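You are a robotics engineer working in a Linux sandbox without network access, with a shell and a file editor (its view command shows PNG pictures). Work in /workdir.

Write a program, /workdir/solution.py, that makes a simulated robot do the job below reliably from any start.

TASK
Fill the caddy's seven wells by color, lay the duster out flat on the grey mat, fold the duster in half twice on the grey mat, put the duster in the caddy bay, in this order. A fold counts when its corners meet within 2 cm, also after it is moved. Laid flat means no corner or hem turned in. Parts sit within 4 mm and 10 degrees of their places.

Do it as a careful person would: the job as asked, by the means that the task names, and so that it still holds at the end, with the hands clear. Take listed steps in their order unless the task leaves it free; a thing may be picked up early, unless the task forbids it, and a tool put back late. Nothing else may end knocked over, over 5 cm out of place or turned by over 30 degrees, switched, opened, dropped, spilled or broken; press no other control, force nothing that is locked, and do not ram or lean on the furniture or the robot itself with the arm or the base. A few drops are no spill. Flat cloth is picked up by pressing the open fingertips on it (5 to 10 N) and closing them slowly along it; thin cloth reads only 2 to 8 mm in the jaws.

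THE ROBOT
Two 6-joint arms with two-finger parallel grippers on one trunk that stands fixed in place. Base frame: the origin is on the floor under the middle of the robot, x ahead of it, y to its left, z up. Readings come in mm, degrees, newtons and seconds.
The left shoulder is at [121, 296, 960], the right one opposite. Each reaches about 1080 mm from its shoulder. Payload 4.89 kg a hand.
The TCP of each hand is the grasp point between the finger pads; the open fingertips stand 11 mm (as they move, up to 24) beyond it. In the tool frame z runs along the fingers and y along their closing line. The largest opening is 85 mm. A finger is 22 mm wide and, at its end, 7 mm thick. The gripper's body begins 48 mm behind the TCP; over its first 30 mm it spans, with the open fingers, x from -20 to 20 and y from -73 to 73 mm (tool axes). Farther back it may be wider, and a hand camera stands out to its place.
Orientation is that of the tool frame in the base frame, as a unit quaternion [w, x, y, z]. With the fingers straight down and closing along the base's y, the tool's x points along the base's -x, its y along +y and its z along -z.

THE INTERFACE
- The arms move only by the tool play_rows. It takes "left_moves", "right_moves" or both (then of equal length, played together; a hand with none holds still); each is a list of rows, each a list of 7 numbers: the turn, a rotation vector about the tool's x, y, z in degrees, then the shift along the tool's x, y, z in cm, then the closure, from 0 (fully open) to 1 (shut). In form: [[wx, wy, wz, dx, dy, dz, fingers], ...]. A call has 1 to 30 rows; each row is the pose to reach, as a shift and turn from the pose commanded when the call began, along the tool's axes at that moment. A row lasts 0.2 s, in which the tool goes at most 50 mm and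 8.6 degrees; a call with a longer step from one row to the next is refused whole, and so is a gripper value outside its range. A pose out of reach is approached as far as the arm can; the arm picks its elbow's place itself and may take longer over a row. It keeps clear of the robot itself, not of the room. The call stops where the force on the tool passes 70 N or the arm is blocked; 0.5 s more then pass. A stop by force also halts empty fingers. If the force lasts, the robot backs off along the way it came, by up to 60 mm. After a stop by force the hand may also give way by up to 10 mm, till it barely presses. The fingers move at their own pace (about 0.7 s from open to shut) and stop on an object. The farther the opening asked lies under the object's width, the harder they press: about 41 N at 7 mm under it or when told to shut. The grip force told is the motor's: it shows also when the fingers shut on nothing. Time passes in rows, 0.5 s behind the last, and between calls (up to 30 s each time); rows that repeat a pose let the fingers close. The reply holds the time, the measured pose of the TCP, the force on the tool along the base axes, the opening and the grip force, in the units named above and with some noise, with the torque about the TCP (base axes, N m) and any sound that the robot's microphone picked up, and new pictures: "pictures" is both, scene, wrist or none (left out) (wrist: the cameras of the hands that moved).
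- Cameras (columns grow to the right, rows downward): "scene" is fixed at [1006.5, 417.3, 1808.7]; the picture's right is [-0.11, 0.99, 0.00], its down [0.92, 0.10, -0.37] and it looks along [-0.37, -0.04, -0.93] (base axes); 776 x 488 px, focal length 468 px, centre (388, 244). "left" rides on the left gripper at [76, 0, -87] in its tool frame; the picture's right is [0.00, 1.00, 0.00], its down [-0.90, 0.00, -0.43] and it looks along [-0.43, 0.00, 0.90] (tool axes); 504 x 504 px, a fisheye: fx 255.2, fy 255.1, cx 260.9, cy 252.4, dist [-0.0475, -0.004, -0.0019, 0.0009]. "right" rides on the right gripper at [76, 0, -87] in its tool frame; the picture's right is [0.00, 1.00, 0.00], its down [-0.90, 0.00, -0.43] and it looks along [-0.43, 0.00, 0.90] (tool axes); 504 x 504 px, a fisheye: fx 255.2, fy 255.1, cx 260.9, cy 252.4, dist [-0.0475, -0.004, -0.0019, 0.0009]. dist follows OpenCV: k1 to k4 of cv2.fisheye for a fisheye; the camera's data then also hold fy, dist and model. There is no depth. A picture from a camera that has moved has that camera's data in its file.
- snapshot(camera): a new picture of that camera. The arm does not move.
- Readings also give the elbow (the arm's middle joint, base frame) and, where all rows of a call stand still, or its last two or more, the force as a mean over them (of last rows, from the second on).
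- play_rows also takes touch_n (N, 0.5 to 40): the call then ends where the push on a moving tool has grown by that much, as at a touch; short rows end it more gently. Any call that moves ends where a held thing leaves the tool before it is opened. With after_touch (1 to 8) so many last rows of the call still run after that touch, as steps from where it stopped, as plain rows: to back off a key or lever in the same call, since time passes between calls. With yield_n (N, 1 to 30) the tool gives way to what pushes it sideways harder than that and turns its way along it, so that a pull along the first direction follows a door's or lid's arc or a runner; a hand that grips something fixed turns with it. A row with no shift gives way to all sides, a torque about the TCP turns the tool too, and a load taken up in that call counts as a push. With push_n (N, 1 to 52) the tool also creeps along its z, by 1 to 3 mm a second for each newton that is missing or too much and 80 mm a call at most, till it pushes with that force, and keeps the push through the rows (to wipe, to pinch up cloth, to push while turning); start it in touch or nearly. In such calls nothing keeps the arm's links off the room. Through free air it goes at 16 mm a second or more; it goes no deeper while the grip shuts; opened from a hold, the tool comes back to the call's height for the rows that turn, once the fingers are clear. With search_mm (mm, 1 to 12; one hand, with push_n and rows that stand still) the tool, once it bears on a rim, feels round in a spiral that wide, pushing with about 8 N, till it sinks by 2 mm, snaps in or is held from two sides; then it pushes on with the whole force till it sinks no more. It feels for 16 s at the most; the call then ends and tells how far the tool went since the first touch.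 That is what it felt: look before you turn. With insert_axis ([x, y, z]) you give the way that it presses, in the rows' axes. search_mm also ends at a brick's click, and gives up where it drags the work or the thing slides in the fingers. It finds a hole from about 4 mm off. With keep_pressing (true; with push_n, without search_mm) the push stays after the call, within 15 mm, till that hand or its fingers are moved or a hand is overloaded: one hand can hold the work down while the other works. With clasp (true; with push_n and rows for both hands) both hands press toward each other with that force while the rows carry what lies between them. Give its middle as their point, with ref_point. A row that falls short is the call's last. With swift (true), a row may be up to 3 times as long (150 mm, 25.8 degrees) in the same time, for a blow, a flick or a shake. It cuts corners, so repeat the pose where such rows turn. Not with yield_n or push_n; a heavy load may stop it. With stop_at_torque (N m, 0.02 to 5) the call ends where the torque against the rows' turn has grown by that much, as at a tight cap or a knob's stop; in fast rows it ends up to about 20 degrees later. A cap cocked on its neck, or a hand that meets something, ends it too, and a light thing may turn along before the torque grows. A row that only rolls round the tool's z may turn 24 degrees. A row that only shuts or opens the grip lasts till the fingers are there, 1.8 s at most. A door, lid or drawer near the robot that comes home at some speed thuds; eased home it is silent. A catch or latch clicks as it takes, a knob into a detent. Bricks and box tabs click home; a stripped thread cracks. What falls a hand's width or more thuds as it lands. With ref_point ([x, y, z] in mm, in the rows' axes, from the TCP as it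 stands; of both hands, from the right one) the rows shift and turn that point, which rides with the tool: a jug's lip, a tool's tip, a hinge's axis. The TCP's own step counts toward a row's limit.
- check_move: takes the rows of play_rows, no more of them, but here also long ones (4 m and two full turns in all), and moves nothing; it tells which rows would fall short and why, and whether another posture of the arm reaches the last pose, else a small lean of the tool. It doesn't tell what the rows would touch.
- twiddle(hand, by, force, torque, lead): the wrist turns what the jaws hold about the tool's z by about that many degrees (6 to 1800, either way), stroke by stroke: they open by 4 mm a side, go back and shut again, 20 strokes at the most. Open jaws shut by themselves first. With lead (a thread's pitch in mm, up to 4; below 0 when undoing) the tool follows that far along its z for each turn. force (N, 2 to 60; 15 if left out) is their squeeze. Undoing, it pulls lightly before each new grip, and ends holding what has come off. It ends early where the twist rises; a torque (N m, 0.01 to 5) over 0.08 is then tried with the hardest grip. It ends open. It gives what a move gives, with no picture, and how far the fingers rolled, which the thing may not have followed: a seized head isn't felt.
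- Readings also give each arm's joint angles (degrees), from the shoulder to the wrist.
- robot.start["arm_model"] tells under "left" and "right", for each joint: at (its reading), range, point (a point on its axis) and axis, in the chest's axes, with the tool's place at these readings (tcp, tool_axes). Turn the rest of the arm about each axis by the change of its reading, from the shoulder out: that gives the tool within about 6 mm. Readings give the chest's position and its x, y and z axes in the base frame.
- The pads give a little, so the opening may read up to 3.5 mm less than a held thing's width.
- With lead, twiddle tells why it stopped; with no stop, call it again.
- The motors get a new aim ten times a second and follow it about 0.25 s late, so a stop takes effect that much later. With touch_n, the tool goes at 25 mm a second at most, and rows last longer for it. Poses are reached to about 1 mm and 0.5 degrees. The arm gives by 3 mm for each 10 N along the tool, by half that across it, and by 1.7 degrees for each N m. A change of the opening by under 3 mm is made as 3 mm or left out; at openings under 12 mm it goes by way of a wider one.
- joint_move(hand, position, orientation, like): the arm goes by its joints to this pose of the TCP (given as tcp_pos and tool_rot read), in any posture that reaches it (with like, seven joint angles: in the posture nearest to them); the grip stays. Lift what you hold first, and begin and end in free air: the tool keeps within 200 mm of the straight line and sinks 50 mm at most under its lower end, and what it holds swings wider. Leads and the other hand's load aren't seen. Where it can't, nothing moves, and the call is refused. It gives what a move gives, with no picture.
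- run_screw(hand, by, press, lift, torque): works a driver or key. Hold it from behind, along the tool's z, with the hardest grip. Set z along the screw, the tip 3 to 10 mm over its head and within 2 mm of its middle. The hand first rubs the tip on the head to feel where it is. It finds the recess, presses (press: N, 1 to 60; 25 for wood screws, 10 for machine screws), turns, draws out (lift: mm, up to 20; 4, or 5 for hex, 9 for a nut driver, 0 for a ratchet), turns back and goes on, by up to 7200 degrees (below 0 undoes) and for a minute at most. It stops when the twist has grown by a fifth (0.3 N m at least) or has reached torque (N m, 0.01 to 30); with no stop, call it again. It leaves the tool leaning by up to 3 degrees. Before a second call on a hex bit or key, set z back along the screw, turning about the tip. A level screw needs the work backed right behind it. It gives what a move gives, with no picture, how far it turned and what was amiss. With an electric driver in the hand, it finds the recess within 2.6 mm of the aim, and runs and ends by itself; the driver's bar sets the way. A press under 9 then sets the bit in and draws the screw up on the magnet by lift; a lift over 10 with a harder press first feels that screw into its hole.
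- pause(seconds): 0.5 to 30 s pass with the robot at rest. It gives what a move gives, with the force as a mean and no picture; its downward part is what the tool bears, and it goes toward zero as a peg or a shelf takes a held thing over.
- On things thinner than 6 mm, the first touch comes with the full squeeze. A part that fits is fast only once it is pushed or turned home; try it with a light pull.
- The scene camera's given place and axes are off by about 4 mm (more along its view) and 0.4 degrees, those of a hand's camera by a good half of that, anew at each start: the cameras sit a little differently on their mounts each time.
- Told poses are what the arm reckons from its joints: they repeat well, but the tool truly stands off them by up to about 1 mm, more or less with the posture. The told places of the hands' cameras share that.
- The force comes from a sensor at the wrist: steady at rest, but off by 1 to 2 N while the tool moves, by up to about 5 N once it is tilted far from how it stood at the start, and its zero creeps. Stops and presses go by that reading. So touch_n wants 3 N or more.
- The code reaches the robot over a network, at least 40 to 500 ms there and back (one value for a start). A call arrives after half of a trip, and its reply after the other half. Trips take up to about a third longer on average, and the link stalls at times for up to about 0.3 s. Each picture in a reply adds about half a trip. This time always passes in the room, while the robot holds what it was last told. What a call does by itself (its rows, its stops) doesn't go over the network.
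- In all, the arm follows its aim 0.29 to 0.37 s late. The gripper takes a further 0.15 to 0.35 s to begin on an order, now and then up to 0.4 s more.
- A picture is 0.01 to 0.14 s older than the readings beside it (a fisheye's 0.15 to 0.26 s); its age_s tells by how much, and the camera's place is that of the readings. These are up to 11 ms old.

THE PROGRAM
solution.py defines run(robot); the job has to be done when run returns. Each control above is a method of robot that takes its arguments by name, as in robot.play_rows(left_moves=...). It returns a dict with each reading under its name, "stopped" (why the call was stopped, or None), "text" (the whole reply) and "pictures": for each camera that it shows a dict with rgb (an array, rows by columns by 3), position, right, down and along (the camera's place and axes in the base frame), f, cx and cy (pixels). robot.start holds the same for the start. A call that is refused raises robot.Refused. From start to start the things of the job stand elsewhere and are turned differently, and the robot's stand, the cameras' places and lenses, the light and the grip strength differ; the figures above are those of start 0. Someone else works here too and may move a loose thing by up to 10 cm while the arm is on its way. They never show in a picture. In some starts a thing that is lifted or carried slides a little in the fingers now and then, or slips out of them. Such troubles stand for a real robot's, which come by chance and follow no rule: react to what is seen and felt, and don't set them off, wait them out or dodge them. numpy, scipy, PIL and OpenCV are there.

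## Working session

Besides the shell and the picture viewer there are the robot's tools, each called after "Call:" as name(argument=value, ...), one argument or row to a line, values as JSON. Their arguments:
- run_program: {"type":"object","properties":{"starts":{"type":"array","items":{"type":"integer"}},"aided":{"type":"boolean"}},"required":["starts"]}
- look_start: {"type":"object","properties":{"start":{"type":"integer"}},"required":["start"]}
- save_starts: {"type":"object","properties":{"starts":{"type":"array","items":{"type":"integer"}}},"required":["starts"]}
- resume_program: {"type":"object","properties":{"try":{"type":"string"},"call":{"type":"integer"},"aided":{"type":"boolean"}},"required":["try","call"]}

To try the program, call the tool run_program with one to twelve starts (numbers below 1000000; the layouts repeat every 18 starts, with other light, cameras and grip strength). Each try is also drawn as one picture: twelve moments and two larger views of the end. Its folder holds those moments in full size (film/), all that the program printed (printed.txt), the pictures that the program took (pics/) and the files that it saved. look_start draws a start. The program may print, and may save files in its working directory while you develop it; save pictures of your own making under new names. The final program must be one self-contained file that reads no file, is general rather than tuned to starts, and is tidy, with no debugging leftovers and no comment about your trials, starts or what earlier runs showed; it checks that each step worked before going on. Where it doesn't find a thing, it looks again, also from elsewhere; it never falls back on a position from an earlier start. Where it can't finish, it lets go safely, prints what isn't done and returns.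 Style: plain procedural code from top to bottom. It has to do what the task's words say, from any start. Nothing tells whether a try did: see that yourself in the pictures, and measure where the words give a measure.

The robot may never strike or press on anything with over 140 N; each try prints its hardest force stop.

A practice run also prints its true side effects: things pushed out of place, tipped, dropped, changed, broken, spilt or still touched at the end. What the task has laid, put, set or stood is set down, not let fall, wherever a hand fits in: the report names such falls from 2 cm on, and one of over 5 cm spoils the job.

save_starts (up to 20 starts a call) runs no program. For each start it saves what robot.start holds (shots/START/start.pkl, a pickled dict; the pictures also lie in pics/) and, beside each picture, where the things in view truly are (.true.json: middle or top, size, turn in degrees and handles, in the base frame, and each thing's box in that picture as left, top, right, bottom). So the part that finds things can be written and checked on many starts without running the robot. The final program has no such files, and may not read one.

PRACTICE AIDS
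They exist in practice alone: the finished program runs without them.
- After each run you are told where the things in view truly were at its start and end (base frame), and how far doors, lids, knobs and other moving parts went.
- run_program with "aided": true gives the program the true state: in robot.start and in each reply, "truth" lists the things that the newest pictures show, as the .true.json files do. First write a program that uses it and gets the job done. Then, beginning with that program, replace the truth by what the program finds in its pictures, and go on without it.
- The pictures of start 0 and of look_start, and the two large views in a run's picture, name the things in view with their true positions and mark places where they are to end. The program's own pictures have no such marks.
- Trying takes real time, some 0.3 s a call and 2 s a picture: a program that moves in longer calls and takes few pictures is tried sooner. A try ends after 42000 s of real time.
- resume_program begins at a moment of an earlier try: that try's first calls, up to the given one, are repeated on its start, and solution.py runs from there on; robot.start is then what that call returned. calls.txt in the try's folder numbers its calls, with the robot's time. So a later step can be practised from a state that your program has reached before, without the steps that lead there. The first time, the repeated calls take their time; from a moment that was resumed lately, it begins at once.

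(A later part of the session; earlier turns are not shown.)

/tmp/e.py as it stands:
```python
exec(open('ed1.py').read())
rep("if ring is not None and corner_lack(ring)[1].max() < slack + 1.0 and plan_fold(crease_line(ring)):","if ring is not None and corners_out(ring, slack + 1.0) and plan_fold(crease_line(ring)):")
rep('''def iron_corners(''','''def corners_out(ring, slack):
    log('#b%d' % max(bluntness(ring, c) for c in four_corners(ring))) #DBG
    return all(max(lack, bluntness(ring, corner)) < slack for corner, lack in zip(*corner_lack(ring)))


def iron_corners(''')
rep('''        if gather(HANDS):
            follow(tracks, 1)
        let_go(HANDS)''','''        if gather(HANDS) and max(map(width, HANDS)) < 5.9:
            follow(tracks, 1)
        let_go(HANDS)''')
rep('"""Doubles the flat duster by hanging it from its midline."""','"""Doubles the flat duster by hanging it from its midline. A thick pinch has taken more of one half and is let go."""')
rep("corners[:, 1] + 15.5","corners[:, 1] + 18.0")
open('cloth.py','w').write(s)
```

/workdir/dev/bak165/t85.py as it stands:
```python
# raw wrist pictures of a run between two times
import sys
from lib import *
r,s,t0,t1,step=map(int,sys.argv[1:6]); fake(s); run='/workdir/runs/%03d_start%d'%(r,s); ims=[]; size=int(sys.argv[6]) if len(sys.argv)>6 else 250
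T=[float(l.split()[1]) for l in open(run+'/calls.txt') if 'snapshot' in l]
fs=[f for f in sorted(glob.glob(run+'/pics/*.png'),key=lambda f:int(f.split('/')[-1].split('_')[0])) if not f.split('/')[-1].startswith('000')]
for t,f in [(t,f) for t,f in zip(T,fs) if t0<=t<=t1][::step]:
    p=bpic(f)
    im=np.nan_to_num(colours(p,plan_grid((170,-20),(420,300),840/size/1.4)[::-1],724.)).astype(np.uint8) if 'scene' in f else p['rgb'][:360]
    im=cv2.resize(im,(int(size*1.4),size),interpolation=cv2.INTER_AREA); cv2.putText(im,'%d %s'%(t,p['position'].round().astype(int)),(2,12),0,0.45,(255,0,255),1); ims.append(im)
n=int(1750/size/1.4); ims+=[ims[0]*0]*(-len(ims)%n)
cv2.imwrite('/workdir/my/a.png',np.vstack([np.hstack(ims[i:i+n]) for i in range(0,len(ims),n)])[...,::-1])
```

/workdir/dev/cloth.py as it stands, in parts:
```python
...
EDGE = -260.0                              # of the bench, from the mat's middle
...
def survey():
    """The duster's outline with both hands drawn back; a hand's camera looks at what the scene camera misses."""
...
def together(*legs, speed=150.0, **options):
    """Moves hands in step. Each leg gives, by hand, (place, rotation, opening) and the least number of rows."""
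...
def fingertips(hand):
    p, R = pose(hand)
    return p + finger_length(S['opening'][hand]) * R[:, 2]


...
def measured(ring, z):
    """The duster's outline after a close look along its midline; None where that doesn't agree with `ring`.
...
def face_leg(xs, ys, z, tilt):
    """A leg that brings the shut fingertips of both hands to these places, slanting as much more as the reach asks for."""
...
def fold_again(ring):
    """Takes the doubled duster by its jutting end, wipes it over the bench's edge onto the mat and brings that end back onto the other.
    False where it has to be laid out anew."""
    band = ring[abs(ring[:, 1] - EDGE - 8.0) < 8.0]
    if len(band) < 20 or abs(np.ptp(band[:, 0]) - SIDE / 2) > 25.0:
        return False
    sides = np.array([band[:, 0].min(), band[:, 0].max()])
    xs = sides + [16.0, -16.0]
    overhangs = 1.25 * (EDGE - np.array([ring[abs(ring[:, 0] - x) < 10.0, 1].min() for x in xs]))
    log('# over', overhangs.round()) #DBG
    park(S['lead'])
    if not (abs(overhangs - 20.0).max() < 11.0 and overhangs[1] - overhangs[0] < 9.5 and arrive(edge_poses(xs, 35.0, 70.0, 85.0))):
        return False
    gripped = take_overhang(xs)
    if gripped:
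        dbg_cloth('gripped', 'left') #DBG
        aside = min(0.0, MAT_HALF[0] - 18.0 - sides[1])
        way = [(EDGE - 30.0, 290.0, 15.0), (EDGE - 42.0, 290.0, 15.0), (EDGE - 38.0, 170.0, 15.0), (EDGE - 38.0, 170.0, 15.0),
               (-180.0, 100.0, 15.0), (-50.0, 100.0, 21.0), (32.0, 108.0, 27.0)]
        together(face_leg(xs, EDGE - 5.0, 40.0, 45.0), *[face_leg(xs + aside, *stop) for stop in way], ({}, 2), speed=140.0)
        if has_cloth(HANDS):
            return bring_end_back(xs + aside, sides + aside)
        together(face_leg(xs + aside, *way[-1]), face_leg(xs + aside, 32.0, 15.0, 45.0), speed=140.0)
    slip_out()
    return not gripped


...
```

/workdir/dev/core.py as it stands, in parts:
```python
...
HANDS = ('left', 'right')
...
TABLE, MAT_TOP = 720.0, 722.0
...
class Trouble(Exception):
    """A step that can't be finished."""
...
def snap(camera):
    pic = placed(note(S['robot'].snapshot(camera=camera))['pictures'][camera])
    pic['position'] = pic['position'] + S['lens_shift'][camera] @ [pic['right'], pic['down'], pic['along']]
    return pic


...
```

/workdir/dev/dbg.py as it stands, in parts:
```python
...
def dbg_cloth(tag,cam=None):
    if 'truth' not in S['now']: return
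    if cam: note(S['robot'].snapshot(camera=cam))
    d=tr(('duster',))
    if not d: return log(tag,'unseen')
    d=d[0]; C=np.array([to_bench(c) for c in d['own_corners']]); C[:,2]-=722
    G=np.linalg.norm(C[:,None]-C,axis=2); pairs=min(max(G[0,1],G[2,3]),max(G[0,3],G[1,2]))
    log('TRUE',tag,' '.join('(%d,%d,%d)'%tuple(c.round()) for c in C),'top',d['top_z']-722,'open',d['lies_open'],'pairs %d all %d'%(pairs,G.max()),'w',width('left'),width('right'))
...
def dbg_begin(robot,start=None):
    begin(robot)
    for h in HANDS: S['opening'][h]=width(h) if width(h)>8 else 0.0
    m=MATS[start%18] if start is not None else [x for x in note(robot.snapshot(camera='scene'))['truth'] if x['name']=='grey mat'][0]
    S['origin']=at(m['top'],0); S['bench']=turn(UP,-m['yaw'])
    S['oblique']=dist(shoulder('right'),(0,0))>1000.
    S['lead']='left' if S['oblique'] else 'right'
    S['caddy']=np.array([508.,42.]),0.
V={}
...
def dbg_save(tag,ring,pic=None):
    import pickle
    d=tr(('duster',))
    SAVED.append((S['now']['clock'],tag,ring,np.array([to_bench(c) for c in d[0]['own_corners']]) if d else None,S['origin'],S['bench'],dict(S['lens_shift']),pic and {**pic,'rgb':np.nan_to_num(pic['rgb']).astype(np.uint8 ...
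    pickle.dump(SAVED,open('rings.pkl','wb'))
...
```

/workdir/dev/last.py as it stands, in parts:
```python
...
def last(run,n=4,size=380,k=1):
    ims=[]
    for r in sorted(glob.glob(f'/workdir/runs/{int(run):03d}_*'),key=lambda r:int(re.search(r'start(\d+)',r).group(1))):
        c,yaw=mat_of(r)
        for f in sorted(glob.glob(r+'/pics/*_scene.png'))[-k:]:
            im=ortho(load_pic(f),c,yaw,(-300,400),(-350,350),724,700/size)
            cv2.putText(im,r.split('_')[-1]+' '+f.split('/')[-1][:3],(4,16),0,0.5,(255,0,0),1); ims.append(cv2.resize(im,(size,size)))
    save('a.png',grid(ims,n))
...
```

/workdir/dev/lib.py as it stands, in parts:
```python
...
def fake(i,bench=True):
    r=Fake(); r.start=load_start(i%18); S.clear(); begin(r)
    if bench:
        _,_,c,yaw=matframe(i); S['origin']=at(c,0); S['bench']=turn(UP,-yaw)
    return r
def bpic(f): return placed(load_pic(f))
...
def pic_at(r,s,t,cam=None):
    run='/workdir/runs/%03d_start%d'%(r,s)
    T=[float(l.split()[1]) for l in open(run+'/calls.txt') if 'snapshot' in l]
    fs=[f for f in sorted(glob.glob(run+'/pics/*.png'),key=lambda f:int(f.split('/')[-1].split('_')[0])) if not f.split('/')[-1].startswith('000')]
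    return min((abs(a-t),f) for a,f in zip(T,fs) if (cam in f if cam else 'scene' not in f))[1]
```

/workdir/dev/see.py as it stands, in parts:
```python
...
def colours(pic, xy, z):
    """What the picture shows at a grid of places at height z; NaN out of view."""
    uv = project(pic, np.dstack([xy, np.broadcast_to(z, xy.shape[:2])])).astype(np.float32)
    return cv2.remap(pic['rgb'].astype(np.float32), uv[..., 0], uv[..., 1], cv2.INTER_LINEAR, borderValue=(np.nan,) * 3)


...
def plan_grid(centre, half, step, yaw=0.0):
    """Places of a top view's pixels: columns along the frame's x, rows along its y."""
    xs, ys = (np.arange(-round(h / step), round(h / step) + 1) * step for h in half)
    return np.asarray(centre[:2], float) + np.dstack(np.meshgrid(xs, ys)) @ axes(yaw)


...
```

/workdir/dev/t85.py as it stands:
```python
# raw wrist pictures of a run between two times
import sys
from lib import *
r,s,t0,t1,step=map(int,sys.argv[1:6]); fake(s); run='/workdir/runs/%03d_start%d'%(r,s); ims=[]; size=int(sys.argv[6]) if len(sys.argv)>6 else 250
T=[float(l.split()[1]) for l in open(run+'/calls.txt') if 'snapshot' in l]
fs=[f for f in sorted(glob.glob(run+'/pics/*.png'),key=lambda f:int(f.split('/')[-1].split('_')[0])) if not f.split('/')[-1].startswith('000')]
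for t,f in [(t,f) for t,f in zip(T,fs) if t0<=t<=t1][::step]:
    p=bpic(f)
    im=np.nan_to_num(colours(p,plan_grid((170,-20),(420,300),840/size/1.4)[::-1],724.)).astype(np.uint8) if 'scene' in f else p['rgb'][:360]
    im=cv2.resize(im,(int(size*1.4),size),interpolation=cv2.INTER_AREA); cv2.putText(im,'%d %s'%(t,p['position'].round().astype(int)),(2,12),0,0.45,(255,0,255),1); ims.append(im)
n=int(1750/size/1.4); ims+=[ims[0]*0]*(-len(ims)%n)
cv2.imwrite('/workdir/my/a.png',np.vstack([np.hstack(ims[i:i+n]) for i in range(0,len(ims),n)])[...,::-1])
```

```bash
cd /workdir/dev; grep snapshot ../runs/168_start281/calls.txt | awk '$2>340{printf "%s:%s ",$1,$2}'; echo; tail -1 ../runs/168_start281/calls.txt; grep -n -A22 "def dbg_cloth" core.py; cat mv.sh fin.sh; python3 t85.py 168 281 340 2000 1 208
```

```text
192:345.3 203:370.7 206:378.4 220:427.5 223:436.1 226:439.2 237:478.1 238:478.3 242:487.4 245:496.2 248:504.7 251:507.6 254:511.5 258:523.5 270:553.2 273:557.5 276:560.6 
278 569.4 s play_rows
# mv.sh exp.py 'k=v,...' : build with variant
cd /workdir/dev; sed "s/@V@/$2/" $1 > e.py; sh mk.sh bench.py dbg.py states.py e.py
cd /workdir/dev; cat core.py kin.py see.py parts.py cloth.py bench.py job.py | grep -v '#DBG$' > ../solution.py; python3 -m py_compile ../solution.py; python3 lint.py ../solution.py
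```

View /workdir/my/a.png

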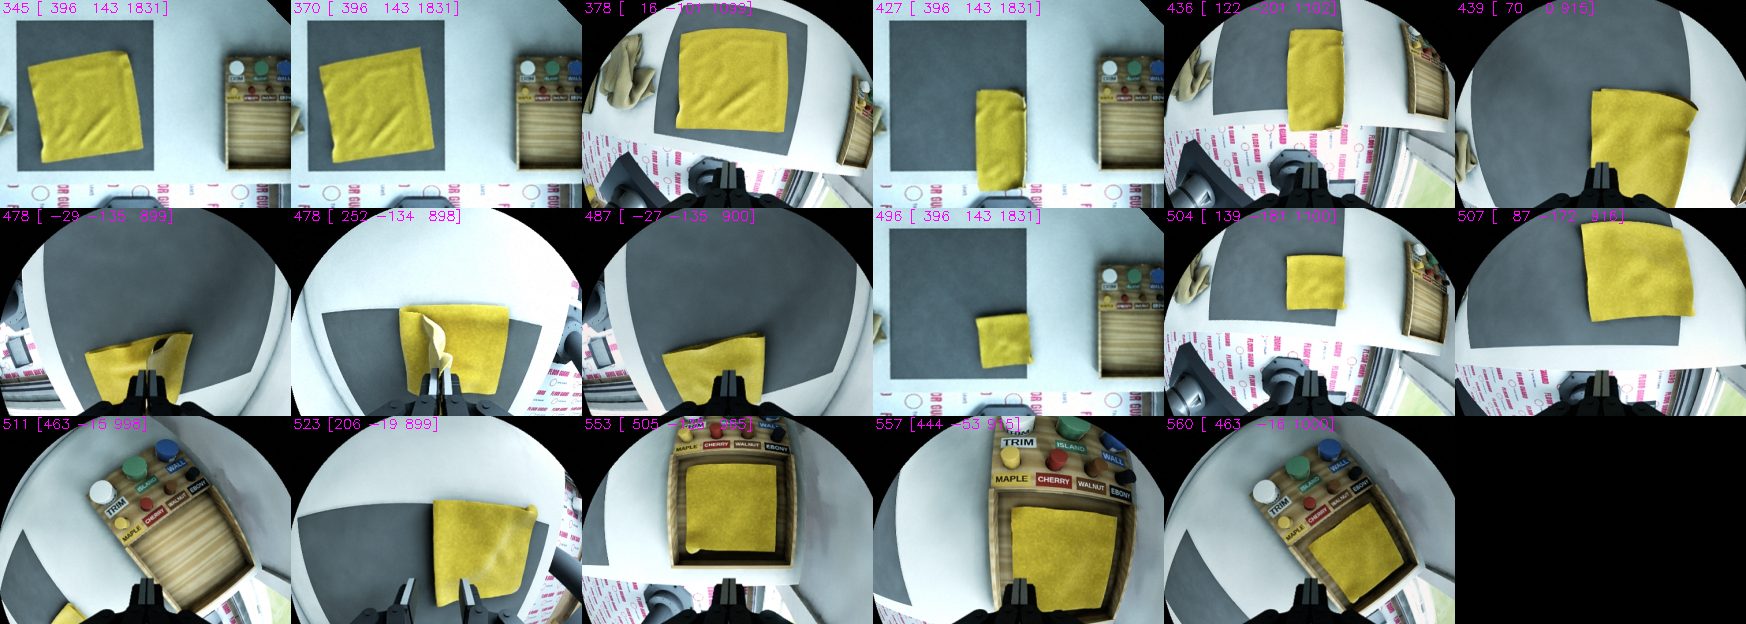

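```bash
cd /workdir/dev; cat dbg.py; cat mk.sh; ls *.py | tr '\n' ' '
```

```text
import time
T0=time.time()
def log(*a):
    with open('log.txt','a') as f: print('%4d'%S['now'].get('clock',0),*a,file=f)
def tr(name):
    return [x for x in S['now'].get('truth') or [] if x['name'] in name]
def dbg_part(xy,R):
    T=[to_bench(x['centre'])[:2] for x in tr(('paint pot','wax stick'))]
    if T:
        d=xy-min(T,key=lambda t:dist(t,xy)); log('  seen-true along,left',(axes(bearing(R[:,2]))@d).round(1))
def dbg_parts():
    if 'truth' not in S['now']: return
    S['now'].update(truth=S['robot'].snapshot(camera='scene').get('truth'))
    log('  parts',[(int(x['size'][0]),to_bench(x['centre']).round().astype(int).tolist(),x['tilt']) for x in tr(('paint pot','wax stick'))])
DROP=[]
def dbg_drop(hand,k):
    if k not in DROP: return False
    DROP.remove(k); p,R=pose(hand)
    move(hand,(p,turn(at(heading(bearing(R[:,2])+30+S['now']['clock']*37%120),0),-34 if k<3 else -20)@R)); move(hand,(None,None,width(hand)+8,1),(None,None,None,4)); move(hand,(p,R,0.0)); return True
np.set_printoptions(precision=2,suppress=True,linewidth=170,legacy='1.25')
def dbg_cloth(tag,cam=None):
    if 'truth' not in S['now']: return
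    if cam: note(S['robot'].snapshot(camera=cam))
    d=tr(('duster',))
    if not d: return log(tag,'unseen')
    d=d[0]; C=np.array([to_bench(c) for c in d['own_corners']]); C[:,2]-=722
    G=np.linalg.norm(C[:,None]-C,axis=2); pairs=min(max(G[0,1],G[2,3]),max(G[0,3],G[1,2]))
    log('TRUE',tag,' '.join('(%d,%d,%d)'%tuple(c.round()) for c in C),'top',d['top_z']-722,'open',d['lies_open'],'pairs %d all %d'%(pairs,G.max()),'w',width('left'),width('right'))
MATS=[{'top': [582.0, 547.0, 722.0], 'yaw': -45.0}, {'top': [798.0, 25.0, 722.0], 'yaw': -90.0}, {'top': [582.0, 547.0, 722.0], 'yaw': -45.0}, {'top': [798.0, 25.0, 722.0], 'yaw': -90.0}, {'top': [582.0, 547.0, 722.0], 'yaw': -45.0}, {'top': [582.0, 547.0, 722.0], 'yaw': -45.0}, {'top': [798.0, -25.0, 722.0], 'yaw': -90.0}, {'top': [798.0, -25.0, 722.0], 'yaw': -90.0}, {'top': [582.0, 547.0, 722.0], 'yaw': -45.0}, {'top': [798.0, -125.0, 722.0], 'yaw': -90.0}, {'top': [798.0, 25.0, 722.0], 'yaw': -90.0}, {'top': [582.0, 547.0, 722.0], 'yaw': -45.0}, {'top': [798.0, -25.0, 722.0], 'yaw': -90.0}, {'top': [582.0, 547.0, 722.0], 'yaw': -45.0}, {'top': [798.0, -25.0, 722.0], 'yaw': -90.0}, {'top': [798.0, -25.0, 722.0], 'yaw': -90.0}, {'top': [798.0, 25.0, 722.0], 'yaw': -90.0}, {'top': [582.0, 547.0, 722.0], 'yaw': -45.0}]
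def dbg_begin(robot,start=None):
    begin(robot)
    for h in HANDS: S['opening'][h]=width(h) if width(h)>8 else 0.0
    m=MATS[start%18] if start is not None else [x for x in note(robot.snapshot(camera='scene'))['truth'] if x['name']=='grey mat'][0]
    S['origin']=at(m['top'],0); S['bench']=turn(UP,-m['yaw'])
    S['oblique']=dist(shoulder('right'),(0,0))>1000.
    S['lead']='left' if S['oblique'] else 'right'
    S['caddy']=np.array([508.,42.]),0.
V={}
def dbg_diff(tag,cam):
    note(S['robot'].snapshot(camera=cam)); d=tr(('duster',))
    if not d: return log(tag,'unseen')
    C=np.array([to_bench(c) for c in d[0]['own_corners']])
    log(tag,'span01 %d span32 %d'%(dist(C[0],C[1]),dist(C[3],C[2])),(C[3]-C[0]).round(),(C[2]-C[1]).round(),'w',width('left'),width('right'))
def dbg_bench():
    if 'truth' not in S['now']: return
    m=[x for x in S['robot'].start['truth'] if x['name']=='grey mat'][0]
    log('# bench',to_bench(m['top'])[:2].round(1),round(wrap(m['yaw']+np.degrees(np.arctan2(S['bench'][1,0],S['bench'][0,0]))),2))
SAVED=[]
def dbg_save(tag,ring,pic=None):
    import pickle
    d=tr(('duster',))
    SAVED.append((S['now']['clock'],tag,ring,np.array([to_bench(c) for c in d[0]['own_corners']]) if d else None,S['origin'],S['bench'],dict(S['lens_shift']),pic and {**pic,'rgb':np.nan_to_num(pic['rgb']).astype(np.uint8)}))
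    pickle.dump(SAVED,open('rings.pkl','wb'))
def force(hand):
    return S['bench'] @ S['now'][hand + '_force']
def dbg_far(hand):
    T=[(to_bench(x['centre'])[:2],POT if 'pot' in x['name'] else STICK) for x in S['robot'].snapshot(camera='scene')['truth'] if x['name'] in('paint pot','wax stick')]
    n=int(S['robot'].start['pictures']['scene']['position'][0]*10)
    xy,radius=max([t for t in T if t[1]==(POT,STICK)[n%3==0]],key=lambda t:dist(t[0],shoulder(hand))); top=TABLE+PART_HEIGHT[radius]
    G=[shoulder(hand)[:2]+(1083+n%7)*heading(a) for a in range(30,125)]
    goal=min([g for g in G if g[1]<(290,322)[n%2] and min(dist(g,t[0]) for t in T if t[0] is not xy)>70],key=lambda g:dist(g,xy))
    grip = lambda spot, yaw: (holding_pose(spot-11*heading(yaw), top, reach_rot(yaw, 57.0)), reach_rot(yaw, 57.0))
    free, yaw = max((margin(hand, *grip(goal, a)), a) for a in range(0, 180, 3)); y0=yaw+wrap(bearing(xy-shoulder(hand)[:2])-bearing(goal-shoulder(hand)[:2]))+6
    p,R=grip(xy,y0); travel(hand,p+120*UP,R,60.0); log('far',xy,goal,radius,free,yaw,margin(hand,p,R),pick_part(hand,radius,xy-11*heading(y0),R))
    p,R=grip(goal,yaw); travel(hand,p+LIFT*UP,R,speed=120.); set_down(hand,p,R,2*radius+16); dbg_parts()
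cd /workdir/dev; cat core.py kin.py see.py parts.py cloth.py "$@" > ../solution.py; python3 -m py_compile ../solution.py
aid.py bench.py cloth.py cn.py core.py dbg.py ds.py e.py e1.py e10.py e11.py e12.py e13.py e14.py e15.py e16.py e17.py e18.py e19.py e2.py e20.py e3.py e4.py e5.py e6.py e7.py e8.py e9.py ed.py ed1.py ed20.py ed21.py ed22.py edge.py job.py kin.py last.py lib.py lint.py main.py mkstates.py parts.py pv.py sc.py see.py show.py st.py states.py sv.py t1.py t10.py t100.py t101.py t11.py t12.py t13.py t14.py t15.py t16.py t17.py t18.py t19.py t2.py t20.py t21.py t22.py t23.py t24.py t25.py t25b.py t26.py t27.py t28.py t29.py t3.py t30.py t31.py t32.py t33.py t34.py t35.py t36.py t37.py t38.py t39.py t3b.py t3c.py t4.py t40.py t41.py t42.py t43.py t44.py t45.py t46.py t47.py t48.py t49.py t5.py t50.py t51.py t52.py t53.py t54.py t55.py t56.py t57.py t58.py t59.py t6.py t60.py t61.py t62.py t63.py t64.py t7.py t70.py t71.py t72.py t73.py t74.py t75.py t76.py t77.py t78.py t79.py t8.py t80.py t81.py t82.py t83.py t84.py t85.py t9.py t90.py t91.py t92.py t93.py t94.py t95.py t96.py t97.py t98.py t99.py t_det.py util.py v.py wr.py wv.py x1.py zv.py 
```

```bash
cd /workdir/dev; cat > probe.py <<'E'

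def run(robot):
    dbg_begin(robot,@V@)
    globals()['log']=print
    for cam in ('scene','left'): dbg_cloth(cam,cam)
E
sh mv.sh probe.py 281
```

```text
(no output)
```

Call:
resume_program(
  try="168_start281",
  call=238,
  aided=true,
)

```text
start 281: the program ran to its end; ended at 479 s after 2 calls; force stops 0; side effects: tu cloth is still touched; picture: runs/169_start281/film.png
truly, at the start (base frame, mm): paint pot middle [878.0, 428.0, 746.0], turned -40.0 degrees; paint pot middle [924.0, 493.0, 746.0], turned 109.0 degrees; paint pot middle [976.0, 416.0, 746.0], turned 28.0 degrees; wax stick middle [830.0, 451.0, 745.0], turned 123.0 degrees; wax stick middle [1029.0, 340.0, 745.0], turned 178.0 degrees; wax stick middle [796.0, 419.0, 745.0], turned 172.0 degrees; wax stick middle [864.0, 327.0, 745.0], turned -44.0 degrees; duster middle [693.0, 249.0, 733.0], its own corners [[626.0, 272.0, 721.0], [609.0, 181.0, 721.0], [793.0, 318.0, 722.0], [709.0, 378.0, 722.0]], 37% lying open; grey mat top [582.0, 547.0, 722.0], turned -45.0 degrees; caddy bay top [862.0, 108.0, 726.0], turned -45.0 degrees
truly, at the end (base frame, mm): paint pot middle [951.0, 294.0, 752.0], turned -52.0 degrees; paint pot middle [999.0, 246.0, 752.0], turned 91.0 degrees; paint pot middle [1047.0, 198.0, 752.0], turned 22.0 degrees; wax stick middle [901.0, 254.0, 751.0], turned 112.0 degrees; wax stick middle [936.0, 218.0, 751.0], turned 172.0 degrees; wax stick middle [972.0, 183.0, 751.0], turned 161.0 degrees; wax stick middle [1007.0, 148.0, 751.0], turned -62.0 degrees; duster middle [607.0, 390.0, 743.0], its own corners [[533.0, 433.0, 823.0], [550.0, 418.0, 819.0], [505.0, 369.0, 723.0], [506.0, 372.0, 723.0]], 27% lying open; grey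 mat top [582.0, 547.0, 722.0], turned -45.0 degrees; caddy bay top [862.0, 108.0, 726.0], turned -45.0 degrees; touch-up caddy middle [906.0, 152.0, 738.0], turned -45.0 degrees; work shorts middle [310.0, 776.0, 746.0], its own corners (two of the hem, then the upper outer ends) [[384.0, 811.0, 721.0], [265.0, 680.0, 721.0], [314.0, 787.0, 741.0], [342.0, 773.0, 748.0]], the middle of its top edge [389.0, 798.0, 744.0], 21% lying open
TRUE scene (46,-115,101) (69,-114,97) (71,-180,1) (70,-177,1) top 101.0 open 0.27 pairs 23 all 121 w 1.7 2.5
TRUE left (46,-115,101) (69,-114,97) (71,-180,1) (70,-177,1) top 101.0 open 0.27 pairs 23 all 121 w 1.7 2.5
```

Call:
resume_program(
  try="168_start281",
  call=226,
  aided=true,
)

```text
start 281: the program ran to its end; ended at 440 s after 2 calls; force stops 0; side effects: none; picture: runs/170_start281/film.png
truly, at the start (base frame, mm): paint pot middle [878.0, 428.0, 746.0], turned -40.0 degrees; paint pot middle [924.0, 493.0, 746.0], turned 109.0 degrees; paint pot middle [976.0, 416.0, 746.0], turned 28.0 degrees; wax stick middle [830.0, 451.0, 745.0], turned 123.0 degrees; wax stick middle [1029.0, 340.0, 745.0], turned 178.0 degrees; wax stick middle [796.0, 419.0, 745.0], turned 172.0 degrees; wax stick middle [864.0, 327.0, 745.0], turned -44.0 degrees; duster middle [693.0, 249.0, 733.0], its own corners [[626.0, 272.0, 721.0], [609.0, 181.0, 721.0], [793.0, 318.0, 722.0], [709.0, 378.0, 722.0]], 37% lying open; grey mat top [582.0, 547.0, 722.0], turned -45.0 degrees; caddy bay top [862.0, 108.0, 726.0], turned -45.0 degrees
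truly, at the end (base frame, mm): paint pot middle [951.0, 294.0, 752.0], turned -52.0 degrees; paint pot middle [999.0, 246.0, 752.0], turned 91.0 degrees; paint pot middle [1047.0, 198.0, 752.0], turned 22.0 degrees; wax stick middle [901.0, 254.0, 751.0], turned 112.0 degrees; wax stick middle [936.0, 218.0, 751.0], turned 172.0 degrees; wax stick middle [972.0, 183.0, 751.0], turned 161.0 degrees; wax stick middle [1007.0, 148.0, 751.0], turned -62.0 degrees; duster middle [581.0, 362.0, 725.0], its own corners [[425.0, 308.0, 713.0], [441.0, 293.0, 717.0], [641.0, 511.0, 726.0], [631.0, 517.0, 724.0]], 49% lying open; grey mat top [582.0, 547.0, 722.0], turned -45.0 degrees; caddy bay top [862.0, 108.0, 726.0], turned -45.0 degrees; work shorts middle [310.0, 776.0, 746.0], its own corners (two of the hem, then the upper outer ends) [[384.0, 811.0, 721.0], [265.0, 680.0, 721.0], [314.0, 787.0, 741.0], [342.0, 773.0, 748.0]], the middle of its top edge [389.0, 798.0, 744.0], 21% lying open; touch-up caddy middle [906.0, 152.0, 738.0], turned -45.0 degrees
TRUE scene (58,-280,-9) (80,-279,-5) (67,16,4) (56,13,2) top 30.0 open 0.49 pairs 22 all 296 w 0.0 30.5
TRUE left (58,-280,-9) (80,-279,-5) (67,16,4) (56,13,2) top 30.0 open 0.49 pairs 22 all 296 w 0.0 30.5
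```

```bash
cd /workdir/dev; cat > t102.py <<'E'
from lib import *
fake(281)
ims=[]
p=bpic(pic_at(168,281,436))
ims.append(np.nan_to_num(colours(p,plan_grid((120,-210),(100,100),0.4)[::-1],725.)).astype(np.uint8)[:500,:500])
for t,c in((478.1,'left'),(487.4,'left')):
    ims.append(bpic(pic_at(168,281,t,c))['rgb'][:500,:500])
cv2.imwrite('/workdir/my/a.png',np.hstack(ims)[...,::-1])
E
python3 t102.py
```

```text
(no output)
```

View /workdir/my/a.png

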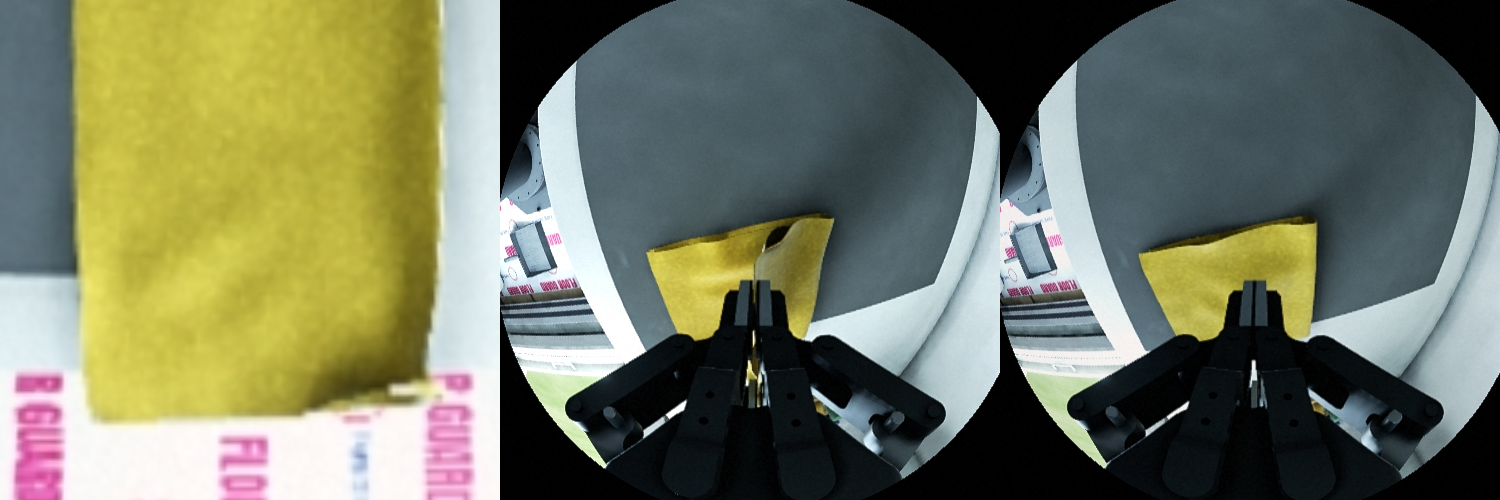

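```bash
cd /workdir/dev; cat > t103.py <<'E'
import glob,re,numpy as np
rows=[]
for f in sorted(glob.glob('/workdir/runs/1[2-6]*/log.txt')):
    L=open(f).read().split('\n'); last=None; close=None
    for i,l in enumerate(L):
        if 'folded?' in l: last=l
        if ' close 0.' in l: close=l
        if '# faces' in l:
            w=eval(l[l.index('['):l.index(']')+1])
            t=[x for x in L[i:i+6] if 'TRUE back' in x or 'TRUE gripped' in x]
            if t:
                C=np.array(eval(','.join(re.findall(r'\([-\d,]+\)',t[0]))))
                o=np.argsort(C[:,1]) if 'gripped' in t[0] else np.argsort(-C[:,2]); a,b=C[o[:2]]; c,d=C[o[2:]]
                wb=[x.split(' w ')[1] for x in t]
                rows.append((int(np.linalg.norm(a-b)),(a-b).tolist(),int(np.linalg.norm(c-d)),w,wb,f.split('/')[3],l[:4],last[12:60] if last else ''))
            else: rows.append((-1,0,0,w,0,f.split('/')[3],l[:4],''))
R=[r for r in rows if r[0]>=0]; print(len(rows),len(R))
for r in sorted(R,key=lambda r:-r[0])[:30]: print(*r)
for lo,hi in ((0,5),(5,10),(10,14),(14,18),(18,99)):
    W=np.array([r[3][0] for r in R if lo<=r[0]<hi]); print(lo,hi,len(W),np.sort(W).tolist() if len(W)<60 else np.percentile(W,[0,2,5,10,25,50,75,100]))
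W=np.array([r[3][0] for r in rows if r[0]<0]); print(np.sort(W).tolist())
E
python3 t103.py
```

```text
117 114
39 [32, -5, -22] 9 [1.6, 3.2] ['1.6 3.2', '1.6 2.8'] 156_start208  237  0.464 [-13.4  -0.7 -13.1  -5.1] [0.8 2.7 5.1 5.
34 [-22, -25, 9] 10 [2.3, 2.3] ['2.3 2.3', '2.3 2.0'] 153_start194  595  0.484 [-3.1  0.1 -7.1 -4.1] [1.  1.9 2.  7.6] 7
33 [-13, -21, 22] 10 [2.9, 2.5] ['2.9 2.5', '2.9 2.1'] 152_start177  311  0.466 [ -4.4  -4.  -15.8  -6.7] [6.5 1.8 6.1 6.
29 [27, -7, -9] 6 [2.1, 3.1] ['2.1 3.1', '2.1 2.8'] 154_start202  741  0.453 [ -8.2  -7.6 -17.3  -8.3] [0.5 0.9 4.7 6.
27 [25, -8, 7] 11 [1.9, 2.3] ['1.9 2.3', '1.9 2.3'] 159_start224 1272  0.458 [ -7.   -5.2 -16.3  -6.9] [ 2.2  3.6  3.7
24 [-8, -16, 17] 15 [3.6, 2.1] ['3.6 2.1', '2.4 2.1'] 145_start162  526  0.491 [-2.9  0.6 -5.5  0.5] [1.4 3.  6.2 6.7] 4
21 [-12, -15, 10] 17 [2.8, 2.1] ['2.8 2.1', '2.3 2.1'] 154_start208  770  0.477 [-3.1 -1.5 -7.6 -5.4] [2.6 7.9 7.6 5.1] 6
20 [-20, -3, 2] 11 [2.0, 2.4] ['2.0 2.4', '2.0 2.4'] 155_start201  795  0.473 [ -6.9   3.9 -14.4  -8.9] [ 0.9  2.9  5.3
20 [11, -13, 11] 21 [2.5, 3.7] ['2.5 3.7', '2.5 2.5'] 155_start209  516  0.465 [-11.7  -6.9  -1.7   4.8] [10.6  1.6  3.7
19 [-11, -13, 9] 5 [2.3, 2.3] ['2.3 2.3', '2.3 2.0'] 153_start194 1352  0.474 [ -4.2   0.  -10.   -9.9] [5.3 0.5 9.3 6.
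19 [-15, -11, 7] 14 [2.9, 2.9] ['2.9 2.9', '2.6 2.6'] 155_start204  911  0.469 [ -5.1  -3.3 -10.1  -8.1] [1.7 5.1 3.4 4.
18 [13, -13, 1] 15 [2.3, 2.1] ['2.3 2.1', '2.1 2.1'] 159_start230 1365  0.46 [ -5.6  -5.4 -17.   -5.6] [0.8 1.  9.8 5.3
17 [-8, -11, 11] 14 [3.0, 1.9] ['3.0 1.9', '2.2 1.9'] 145_start171  309  0.469 [ -3.8  -3.1 -12.9  -8.5] [5.3 4.2 0.3 5.
16 [-6, -10, 11] 15 [2.5, 2.5] ['2.5 2.5', '2.2 2.2'] 152_start176  558  0.489 [-3.4  1.3 -8.4  0.5] [3.3 0.7 5.2 3. ] 6
14 [-1, -7, 13] 18 [1.7, 2.0] ['1.7 2.0', '1.7 2.0'] 145_start173  307  0.472 [-10.1  -0.6  -6.4  -3.3] [2.7 0.5 3.3 4.
14 [12, -6, 5] 9 [1.9, 1.9] ['1.9 1.9', '1.9 1.9'] 152_start179  388  0.473 [-9.7 -0.8 -7.9 -3.3] [2.1 2.2 1.4 7.8] 4
14 [14, -3, 2] 5 [2.2, 2.2] ['2.2 2.2', '1.9 2.2'] 153_start195  493  0.477 [ -2.   -0.5 -12.4  -8. ] [1.  0.8 2.9 8.
14 [6, -9, 9] 8 [2.8, 3.2] ['2.8 3.2', '2.3 2.8'] 155_start198  307  0.476 [-5.6 -1.7 -2.6 -2.2] [12.6  2.1  2.7 10.
13 [13, -1, 0] 1 [2.4, 2.4] ['2.4 2.4', '2.4 2.4'] 155_start203  498  0.466 [ -7.2   3.4 -23.2  -7.9] [0.4 2.8 5.  2.
12 [12, -1, 0] 11 [1.9, 2.9] ['1.9 2.9', '1.9 2.4'] 152_start181  548  0.478 [-7.2  0.4 -6.5 -2.2] [10.4  2.3  2.8  6.
12 [-7, -8, 6] 14 [2.8, 1.9] ['2.8 1.9', '2.5 1.9'] 159_start222  530  0.448 [-13.7 -11.2 -12.9  -0.2] [ 0.8  2.5 11.8
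12 [-12, -2, 2] 5 [2.1, 2.1] ['2.1 2.1', '1.7 2.1'] 167_start271  601  0.494 [-0.6  0.6 -6.   0.8] [3.1 1.5 2.9 4.4] 2
11 [-11, -2, 2] 10 [2.1, 2.3] ['2.1 2.3', '2.1 2.3'] 155_start207  723  0.481 [-5.6  3.  -8.5 -7.1] [2.9 0.7 0.9 4.9] 3
11 [11, -1, 1] 16 [2.4, 2.1] ['2.4 2.1', '2.1 2.1'] 157_start218  334  0.472 [ -3.9  -3.2 -10.6  -5.6] [2.8 1.4 7.8 8.
11 [6, -7, 6] 10 [2.5, 2.2] ['2.5 2.2', '2.5 2.2'] 160_start235  449  0.476 [ -4.2  -0.7 -15.9   1.6] [ 4.8  1.6 10.5
11 [11, -3, 1] 2 [2.4, 2.4] ['2.4 2.4', '1.9 2.4'] 163_start255 1156  0.468 [ -5.3  -2.4 -11.3  -9.7] [0.7 3.2 5.9 8.
10 [-1, -7, 8] 30 [2.0, 2.9] ['2.0 2.9', '2.0 2.3'] 152_start174  240  0.488 [-4.7  2.9 -3.6 -2.2] [0.6 7.4 5.1 5.4] 7
10 [9, -4, 3] 9 [2.3, 2.9] ['2.3 2.9', '2.1 2.3'] 152_start180  250  0.478 [-4.9 -0.7 -8.5 -5.7] [0.1 1.  3.3 3.5] 5
10 [9, -4, 3] 16 [1.9, 2.6] ['1.9 2.6', '1.9 2.6'] 154_start204  501  0.448 [-17.    0.2 -14.5  -9.8] [7.9 0.4 5.4 6.
10 [-10, -2, 3] 10 [2.4, 2.4] ['2.4 2.4', '2.4 2.4'] 157_start215  472  0.499 [-3.1  2.7 -0.9  3.9] [ 0.5  0.3  2.9 11.
0 5 40 [1.9, 1.9, 1.9, 1.9, 1.9, 1.9, 1.9, 2.0, 2.0, 2.0, 2.0, 2.0, 2.0, 2.0, 2.0, 2.0, 2.0, 2.0, 2.0, 2.1, 2.1, 2.1, 2.1, 2.1, 2.1, 2.3, 2.3, 2.3, 2.3, 2.4, 2.4, 2.4, 2.4, 2.4, 2.4, 2.4, 2.4, 2.5, 2.5, 2.5]
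5 10 39 [1.9, 1.9, 1.9, 1.9, 1.9, 2.0, 2.0, 2.0, 2.0, 2.0, 2.0, 2.0, 2.1, 2.1, 2.1, 2.1, 2.1, 2.2, 2.2, 2.3, 2.3, 2.3, 2.4, 2.4, 2.4, 2.4, 2.4, 2.4, 2.4, 2.4, 2.4, 2.5, 2.5, 2.5, 2.5, 2.7, 2.9, 2.9, 2.9]
10 14 17 [1.9, 1.9, 2.0, 2.1, 2.1, 2.1, 2.3, 2.3, 2.4, 2.4, 2.4, 2.4, 2.4, 2.5, 2.5, 2.8, 2.9]
14 18 6 [1.7, 1.9, 2.2, 2.5, 2.8, 3.0]
18 99 12 [1.6, 1.9, 2.0, 2.1, 2.3, 2.3, 2.3, 2.5, 2.8, 2.9, 2.9, 3.6]
[1.9, 2.1, 2.4]
```

```bash
cd /workdir/dev; cat core.py | sed -n 1,152p; sed -n 1,60p see.py
```

```text
import itertools

import cv2
import numpy as np
from scipy import ndimage
from scipy.optimize import least_squares, linear_sum_assignment
from scipy.spatial.transform import Rotation

HANDS = ('left', 'right')
UP = np.array([0.0, 0.0, 1.0])
LENS = np.array([76.0, 0.0, -87.0])        # hand camera, tool frame
TABLE, MAT_TOP = 720.0, 722.0
MAT_HALF = np.array([200.0, 220.0])
WALLS = np.array([715.0, 345.0])           # at the bench's end and behind it, from the mat's middle
ARM_RADIUS = 65.0
HAND_BULK = np.array([[85.0, 0.0, -92.0], [0.0, 62.0, -58.0], [0.0, -62.0, -58.0]])

S = {}                                     # robot, newest readings and what has been found


class Trouble(Exception):
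    """A step that can't be finished."""


# ---------------------------------------------------------------- geometry

def unit(v):
    v = np.asarray(v, float)
    return v / (np.linalg.norm(v) + 1e-12)


def dist(a, b):
    return np.linalg.norm(np.asarray(a)[..., :2] - np.asarray(b)[..., :2], axis=-1)


def at(xy, z):
    return np.array([xy[0], xy[1], z], float)


def heading(deg):
    return np.array([np.cos(np.radians(deg)), np.sin(np.radians(deg))])


def bearing(v):
    return float(np.degrees(np.arctan2(v[1], v[0])))


def wrap(deg):
    return (deg + 180.0) % 360.0 - 180.0


def axes(deg):
    """Rows: the x and y directions of a frame turned by `deg`."""
    return np.array([heading(deg), heading(deg + 90.0)])


def turn(axis, deg):
    x, y, z = unit(axis)
    K = np.array([[0.0, -z, y], [z, 0.0, -x], [-y, x, 0.0]])
    return np.eye(3) + np.sin(np.radians(deg)) * K + (1.0 - np.cos(np.radians(deg))) * K @ K


def tool_rot(yaw, tilt=0.0):
    """Fingers down, camera behind them as seen along `yaw`, fingertips swung forward by `tilt`."""
    return turn(UP, yaw) @ turn([0, 1, 0], 180.0 - tilt)


def reach_rot(yaw, tilt):
    """Fingertips swung toward `yaw` by `tilt`, with the camera above them."""
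    return tool_rot(yaw + 180.0, -tilt)


# ---------------------------------------------------------------- readings and moves, in the bench's frame

def to_bench(p):
    return S['bench'] @ (np.asarray(p, float) - S['origin'])


def note(reply):
    S['now'].update({k: v for k, v in reply.items() if k != 'pictures'})
    return reply


def pose(hand):
    w, x, y, z = S['now'][hand + '_tool_rot']
    return to_bench(S['now'][hand + '_tcp_pos']), S['bench'] @ Rotation.from_quat([x, y, z, w]).as_matrix()


def width(hand):
    return S['now'][hand + '_grip_width']


def closure(opening):
    return float(np.clip(1.0 - opening / 85.0, 0.0, 1.0))


def finger_length(opening):
    """How far the fingertips stand beyond the TCP."""
    return float(np.interp(opening, [0, 20, 42, 60, 85], [23.5, 23.3, 21.8, 18.5, 10.7]))


def sample(hand, stops, speed):
    """Poses and openings, one for each row, along straight legs through `stops` (place, rotation, opening, rows)."""
    p, R = pose(hand)
    w = S['opening'][hand]
    rows = []
    for stop in stops:
        q, Q, v, n = (old if new is None else new for old, new in zip((p, R, w, 1), (*stop, None, None, None)))
        spin = Rotation.from_matrix(R.T @ Q).as_rotvec()
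        n = int(np.ceil(max(n, np.linalg.norm(q - p) / (0.2 * speed), np.degrees(np.linalg.norm(spin)) / 8.0)))
        rows += [(p + t * (q - p), R @ Rotation.from_rotvec(t * spin).as_matrix(), w + t * (v - w)) for t in np.arange(1, n + 1) / n]
        p, R, w = q, Q, v
    return rows


def play(tracks, **options):
    """Plays the rows of one or both hands; tells whether they all ran."""
    n = max(len(track) for track in tracks.values())
    for first in range(0, n, 30):
        moves = {}
        for hand, track in tracks.items():
            p, R = pose(hand)
            rows = (track + [track[-1]] * n)[first:min(first + 30, n)]
            moves[hand + '_moves'] = [[*np.degrees(Rotation.from_matrix(R.T @ Q).as_rotvec()).tolist(),
                                       *(R.T @ (q - p) / 10).tolist(), closure(w)] for q, Q, w in rows]
            S['opening'][hand] = rows[-1][2]
        reply = note(S['robot'].play_rows(**moves, **options))
        if reply['stopped'] or 'short by' in reply['text']:
            if not options or options.get('touch_n') == 6.0: log('SHORT', pose(hand)[0].round(1), S['now'][hand + '_force'], (reply['stopped'] or '')[:70], [l[-130:] for l in reply['text'].split('\n') if 'short by' in l]) #DBG
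            return False
    return True


def move(hand, *stops, speed=220.0, **options):
    return play({hand: sample(hand, stops, speed)}, **options)


def placed(pic):
    """A picture with its camera's place and axes in the bench's frame."""
    return {**pic, 'position': to_bench(pic['position']), **{k: S['bench'] @ pic[k] for k in ('right', 'down', 'along')}}


def snap(camera):
    pic = placed(note(S['robot'].snapshot(camera=camera))['pictures'][camera])
    pic['position'] = pic['position'] + S['lens_shift'][camera] @ [pic['right'], pic['down'], pic['along']]
    return pic


def begin(robot):
    S.update(robot=robot, now=dict(robot.start), origin=np.zeros(3), bench=np.eye(3), arms=read_arms(robot.start))
    S['opening'] = {hand: width(hand) for hand in HANDS}
    S['lens_shift'] = {camera: np.zeros(3) for camera in (*HANDS, 'scene')}


def project(pic, points):
    """Pixels of points given in the base frame."""
    d = np.asarray(points, float) - pic['position']
    x, y, z = d @ pic['right'], d @ pic['down'], d @ pic['along']
    if pic.get('model') == 'fisheye':
        r = np.hypot(x, y) + 1e-9
        t = np.arctan2(r, z)
        k = np.polyval([*pic['dist'][::-1], 1.0], t * t) * t / r
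        k = np.where(t < 1.08, k, 1e3)
    else:
        k = 1.0 / np.maximum(z, 1e-3)
    return np.stack([pic['cx'] + pic['f'] * k * x, pic['cy'] + pic.get('fy', pic['f']) * k * y], -1)


def colours(pic, xy, z):
    """What the picture shows at a grid of places at height z; NaN out of view."""
    uv = project(pic, np.dstack([xy, np.broadcast_to(z, xy.shape[:2])])).astype(np.float32)
    return cv2.remap(pic['rgb'].astype(np.float32), uv[..., 0], uv[..., 1], cv2.INTER_LINEAR, borderValue=(np.nan,) * 3)


def tone(rgb):
    return np.log(rgb + 25.0)


def yellowness(rgb):
    return np.nan_to_num((rgb[..., :2].min(-1) - rgb[..., 2]) / (rgb[..., :2].max(-1) + 20.0))


def fit_ring(pic, centre, z, radius, slack=3.0):
    """Centre, radius and edge share of the round edge nearest to a guess."""
    centre = np.array(centre[:2], float)
    rays = heading(np.arange(0, 360, 5.0)).T
    for reach in (slack, 1.5):
        radii = radius + np.arange(-reach - 0.5, reach + 0.6, 0.125)
        patch = np.nan_to_num(np.sqrt(colours(pic, centre + rays[:, None] * radii[None, :, None], z)))
        edge = np.linalg.norm(patch[:, 8:] - patch[:, :-8], axis=2)
        edge = cv2.GaussianBlur(edge, (7, 1), 1.5)
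        found, strength = radii[4:-4][edge.argmax(1)], edge.max(1)
        A = np.column_stack([rays, np.ones(len(rays))])
        trust = np.minimum(strength / 1.0, 1.0)
        fit = np.array([0.0, 0.0, np.median(found)])
        for scale in (reach, 1.0, 0.5, 0.3, 0.3, 0.3):
            w = trust / (1 + ((A @ fit - found) / scale) ** 2) + 1e-6
            fit = np.linalg.lstsq(A * w[:, None], found * w, rcond=None)[0]
        centre, radius = centre + fit[:2], fit[2]
    return centre, radius, float(np.mean((abs(A @ fit - found) < 0.6) & (strength > 0.25)))


def plan_grid(centre, half, step, yaw=0.0):
    """Places of a top view's pixels: columns along the frame's x, rows along its y."""
    xs, ys = (np.arange(-round(h / step), round(h / step) + 1) * step for h in half)
    return np.asarray(centre[:2], float) + np.dstack(np.meshgrid(xs, ys)) @ axes(yaw)


def contrast(image, blur):
    """Light and dark against the surroundings, from -1 to 1; 0 out of view."""
    grey = tone(image.mean(2))
    seen = np.isfinite(grey).astype(np.float32)
```

```bash
cd /workdir/dev; cp cloth.py cloth_final2.bak; cp job.py job_final2.bak; python3 - <<'E'
s=open('cloth.py').read()
s=s.replace("""        way = [(EDGE - 30.0, 290.0, 15.0), (EDGE - 42.0, 290.0, 15.0), (EDGE - 38.0, 170.0, 15.0), (EDGE - 38.0, 170.0, 15.0),
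               (-180.0, 100.0, 15.0), (-50.0, 100.0, 21.0), (32.0, 108.0, 27.0)]
        together(face_leg(xs, EDGE - 5.0, 40.0, 45.0), *[face_leg(xs + aside, *stop) for stop in way], ({}, 2), speed=140.0)
""","""        together(face_leg(xs, EDGE - 5.0, 40.0, 45.0), face_leg(xs + aside, EDGE - 30.0, 290.0, 15.0),
                 face_leg(xs + aside, EDGE - 42.0, 290.0, 55.0), ({}, 5), speed=140.0)
        dbg_hang() #DBG
        way = [(EDGE - 42.0, 290.0, 15.0), (EDGE - 38.0, 170.0, 15.0), (EDGE - 38.0, 170.0, 15.0),
               (-180.0, 100.0, 15.0), (-50.0, 100.0, 21.0), (32.0, 108.0, 27.0)]
        together(*[face_leg(xs + aside, *stop) for stop in way], ({}, 2), speed=140.0)
""")
open('cloth.py','w').write(s)
E
cat >> dbg.py <<'E'
def dbg_hang():
    pic=snap('left'); dbg_cloth('hang'); dbg_save('hang',np.array([fingertips(h) for h in HANDS]),pic)
E
cat > probe2.py <<'E'

def run(robot):
    dbg_begin(robot,@V@)
    ring=measured(survey(),MAT_TOP+3)
    def hang():
        xs=np.array([fingertips(h)[0] for h in HANDS])
        for tilt in (55,60,40):
            together(face_leg(xs,EDGE-42,290,tilt),({},5)); pic=snap('left'); dbg_cloth('hang'); dbg_save('hang',np.array([fingertips(h) for h in HANDS]),pic)
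            if tilt==55: dbg_save('hang',np.array([fingertips(h) for h in HANDS]),snap('right'))
        raise Trouble('x')
    globals()['dbg_hang']=hang
    try: fold_again(ring)
    except Trouble: pass
E
sh mv.sh probe2.py 281
```

```text
(no output)
```

Call:
resume_program(
  try="168_start281",
  call=226,
  aided=true,
)

```text
start 281: the program ran to its end; ended at 461 s after 6 calls; force stops 0; side effects: none; picture: runs/171_start281/film.png
truly, at the start (base frame, mm): paint pot middle [878.0, 428.0, 746.0], turned -40.0 degrees; paint pot middle [924.0, 493.0, 746.0], turned 109.0 degrees; paint pot middle [976.0, 416.0, 746.0], turned 28.0 degrees; wax stick middle [830.0, 451.0, 745.0], turned 123.0 degrees; wax stick middle [1029.0, 340.0, 745.0], turned 178.0 degrees; wax stick middle [796.0, 419.0, 745.0], turned 172.0 degrees; wax stick middle [864.0, 327.0, 745.0], turned -44.0 degrees; duster middle [693.0, 249.0, 733.0], its own corners [[626.0, 272.0, 721.0], [609.0, 181.0, 721.0], [793.0, 318.0, 722.0], [709.0, 378.0, 722.0]], 37% lying open; grey mat top [582.0, 547.0, 722.0], turned -45.0 degrees; caddy bay top [862.0, 108.0, 726.0], turned -45.0 degrees
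truly, at the end (base frame, mm): paint pot middle [951.0, 294.0, 752.0], turned -52.0 degrees; paint pot middle [999.0, 246.0, 752.0], turned 91.0 degrees; paint pot middle [1047.0, 198.0, 752.0], turned 22.0 degrees; wax stick middle [901.0, 254.0, 751.0], turned 112.0 degrees; wax stick middle [936.0, 218.0, 751.0], turned 172.0 degrees; wax stick middle [972.0, 183.0, 751.0], turned 161.0 degrees; wax stick middle [1007.0, 148.0, 751.0], turned -62.0 degrees; duster middle [581.0, 362.0, 725.0], its own corners [[425.0, 308.0, 713.0], [441.0, 293.0, 717.0], [641.0, 511.0, 726.0], [631.0, 517.0, 724.0]], 49% lying open; grey mat top [582.0, 547.0, 722.0], turned -45.0 degrees; caddy bay top [862.0, 108.0, 726.0], turned -45.0 degrees; folded work shorts middle [71.0, 1007.0, 744.0], turned -44.0 degrees; folded work shorts middle [63.0, 1006.0, 728.0], turned -46.0 degrees; work shorts middle [310.0, 776.0, 746.0], its own corners (two of the hem, then the upper outer ends) [[384.0, 811.0, 721.0], [265.0, 680.0, 721.0], [314.0, 787.0, 741.0], [342.0, 773.0, 748.0]], the middle of its top edge [389.0, 798.0, 744.0], 21% lying open
```

```bash
cd /workdir/dev; cat ../runs/171_start281/log.txt; cat > t104.py <<'E'
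from lib import *
import pickle
D=[d for d in pickle.load(open('/workdir/runs/171_start281/rings.pkl','rb')) if d[1]=='hang']
A=[];B=[]
for t,tag,tips,C,_,_,_,pic in D:
    A.append(cv2.resize(pic['rgb'],(400,400),interpolation=cv2.INTER_AREA))
    X,Z=np.meshgrid(tips[0,0]+np.arange(-50,110,0.4),tips[0,2]+20-np.arange(0,160,0.4))
    B.append(np.nan_to_num(colours(pic,np.dstack([X,X*0+tips[0,1]+5]),Z)).astype(np.uint8))
cv2.imwrite('/workdir/my/a.png',np.vstack([np.hstack(A),np.hstack(B)])[...,::-1])
E
python3 t104.py
```

```text
 446 TRUE survey (58,-280,-9) (80,-279,-5) (67,16,4) (56,13,2) top 30.0 open 0.49 pairs 22 all 296 w 0.0 30.5
 453 close 0.467 [284.4 144.5 296.3 145.6] [[195, -269], [194, 16], [49, 15], [50, -282]] off [-3.9  6.3]
 453 # over [15.  6.]Traceback (most recent call last):
  File "/workdir/dev/t104.py", line 3, in <module>
    D=[d for d in pickle.load(open('/workdir/runs/171_start281/rings.pkl','rb')) if d[1]=='hang']
                              ~~~~^^^^^^^^^^^^^^^^^^^^^^^^^^^^^^^^^^^^^^^^^^^^^
FileNotFoundError: [Errno 2] No such file or directory: '/workdir/runs/171_start281/rings.pkl'
```

View /workdir/my/a.png

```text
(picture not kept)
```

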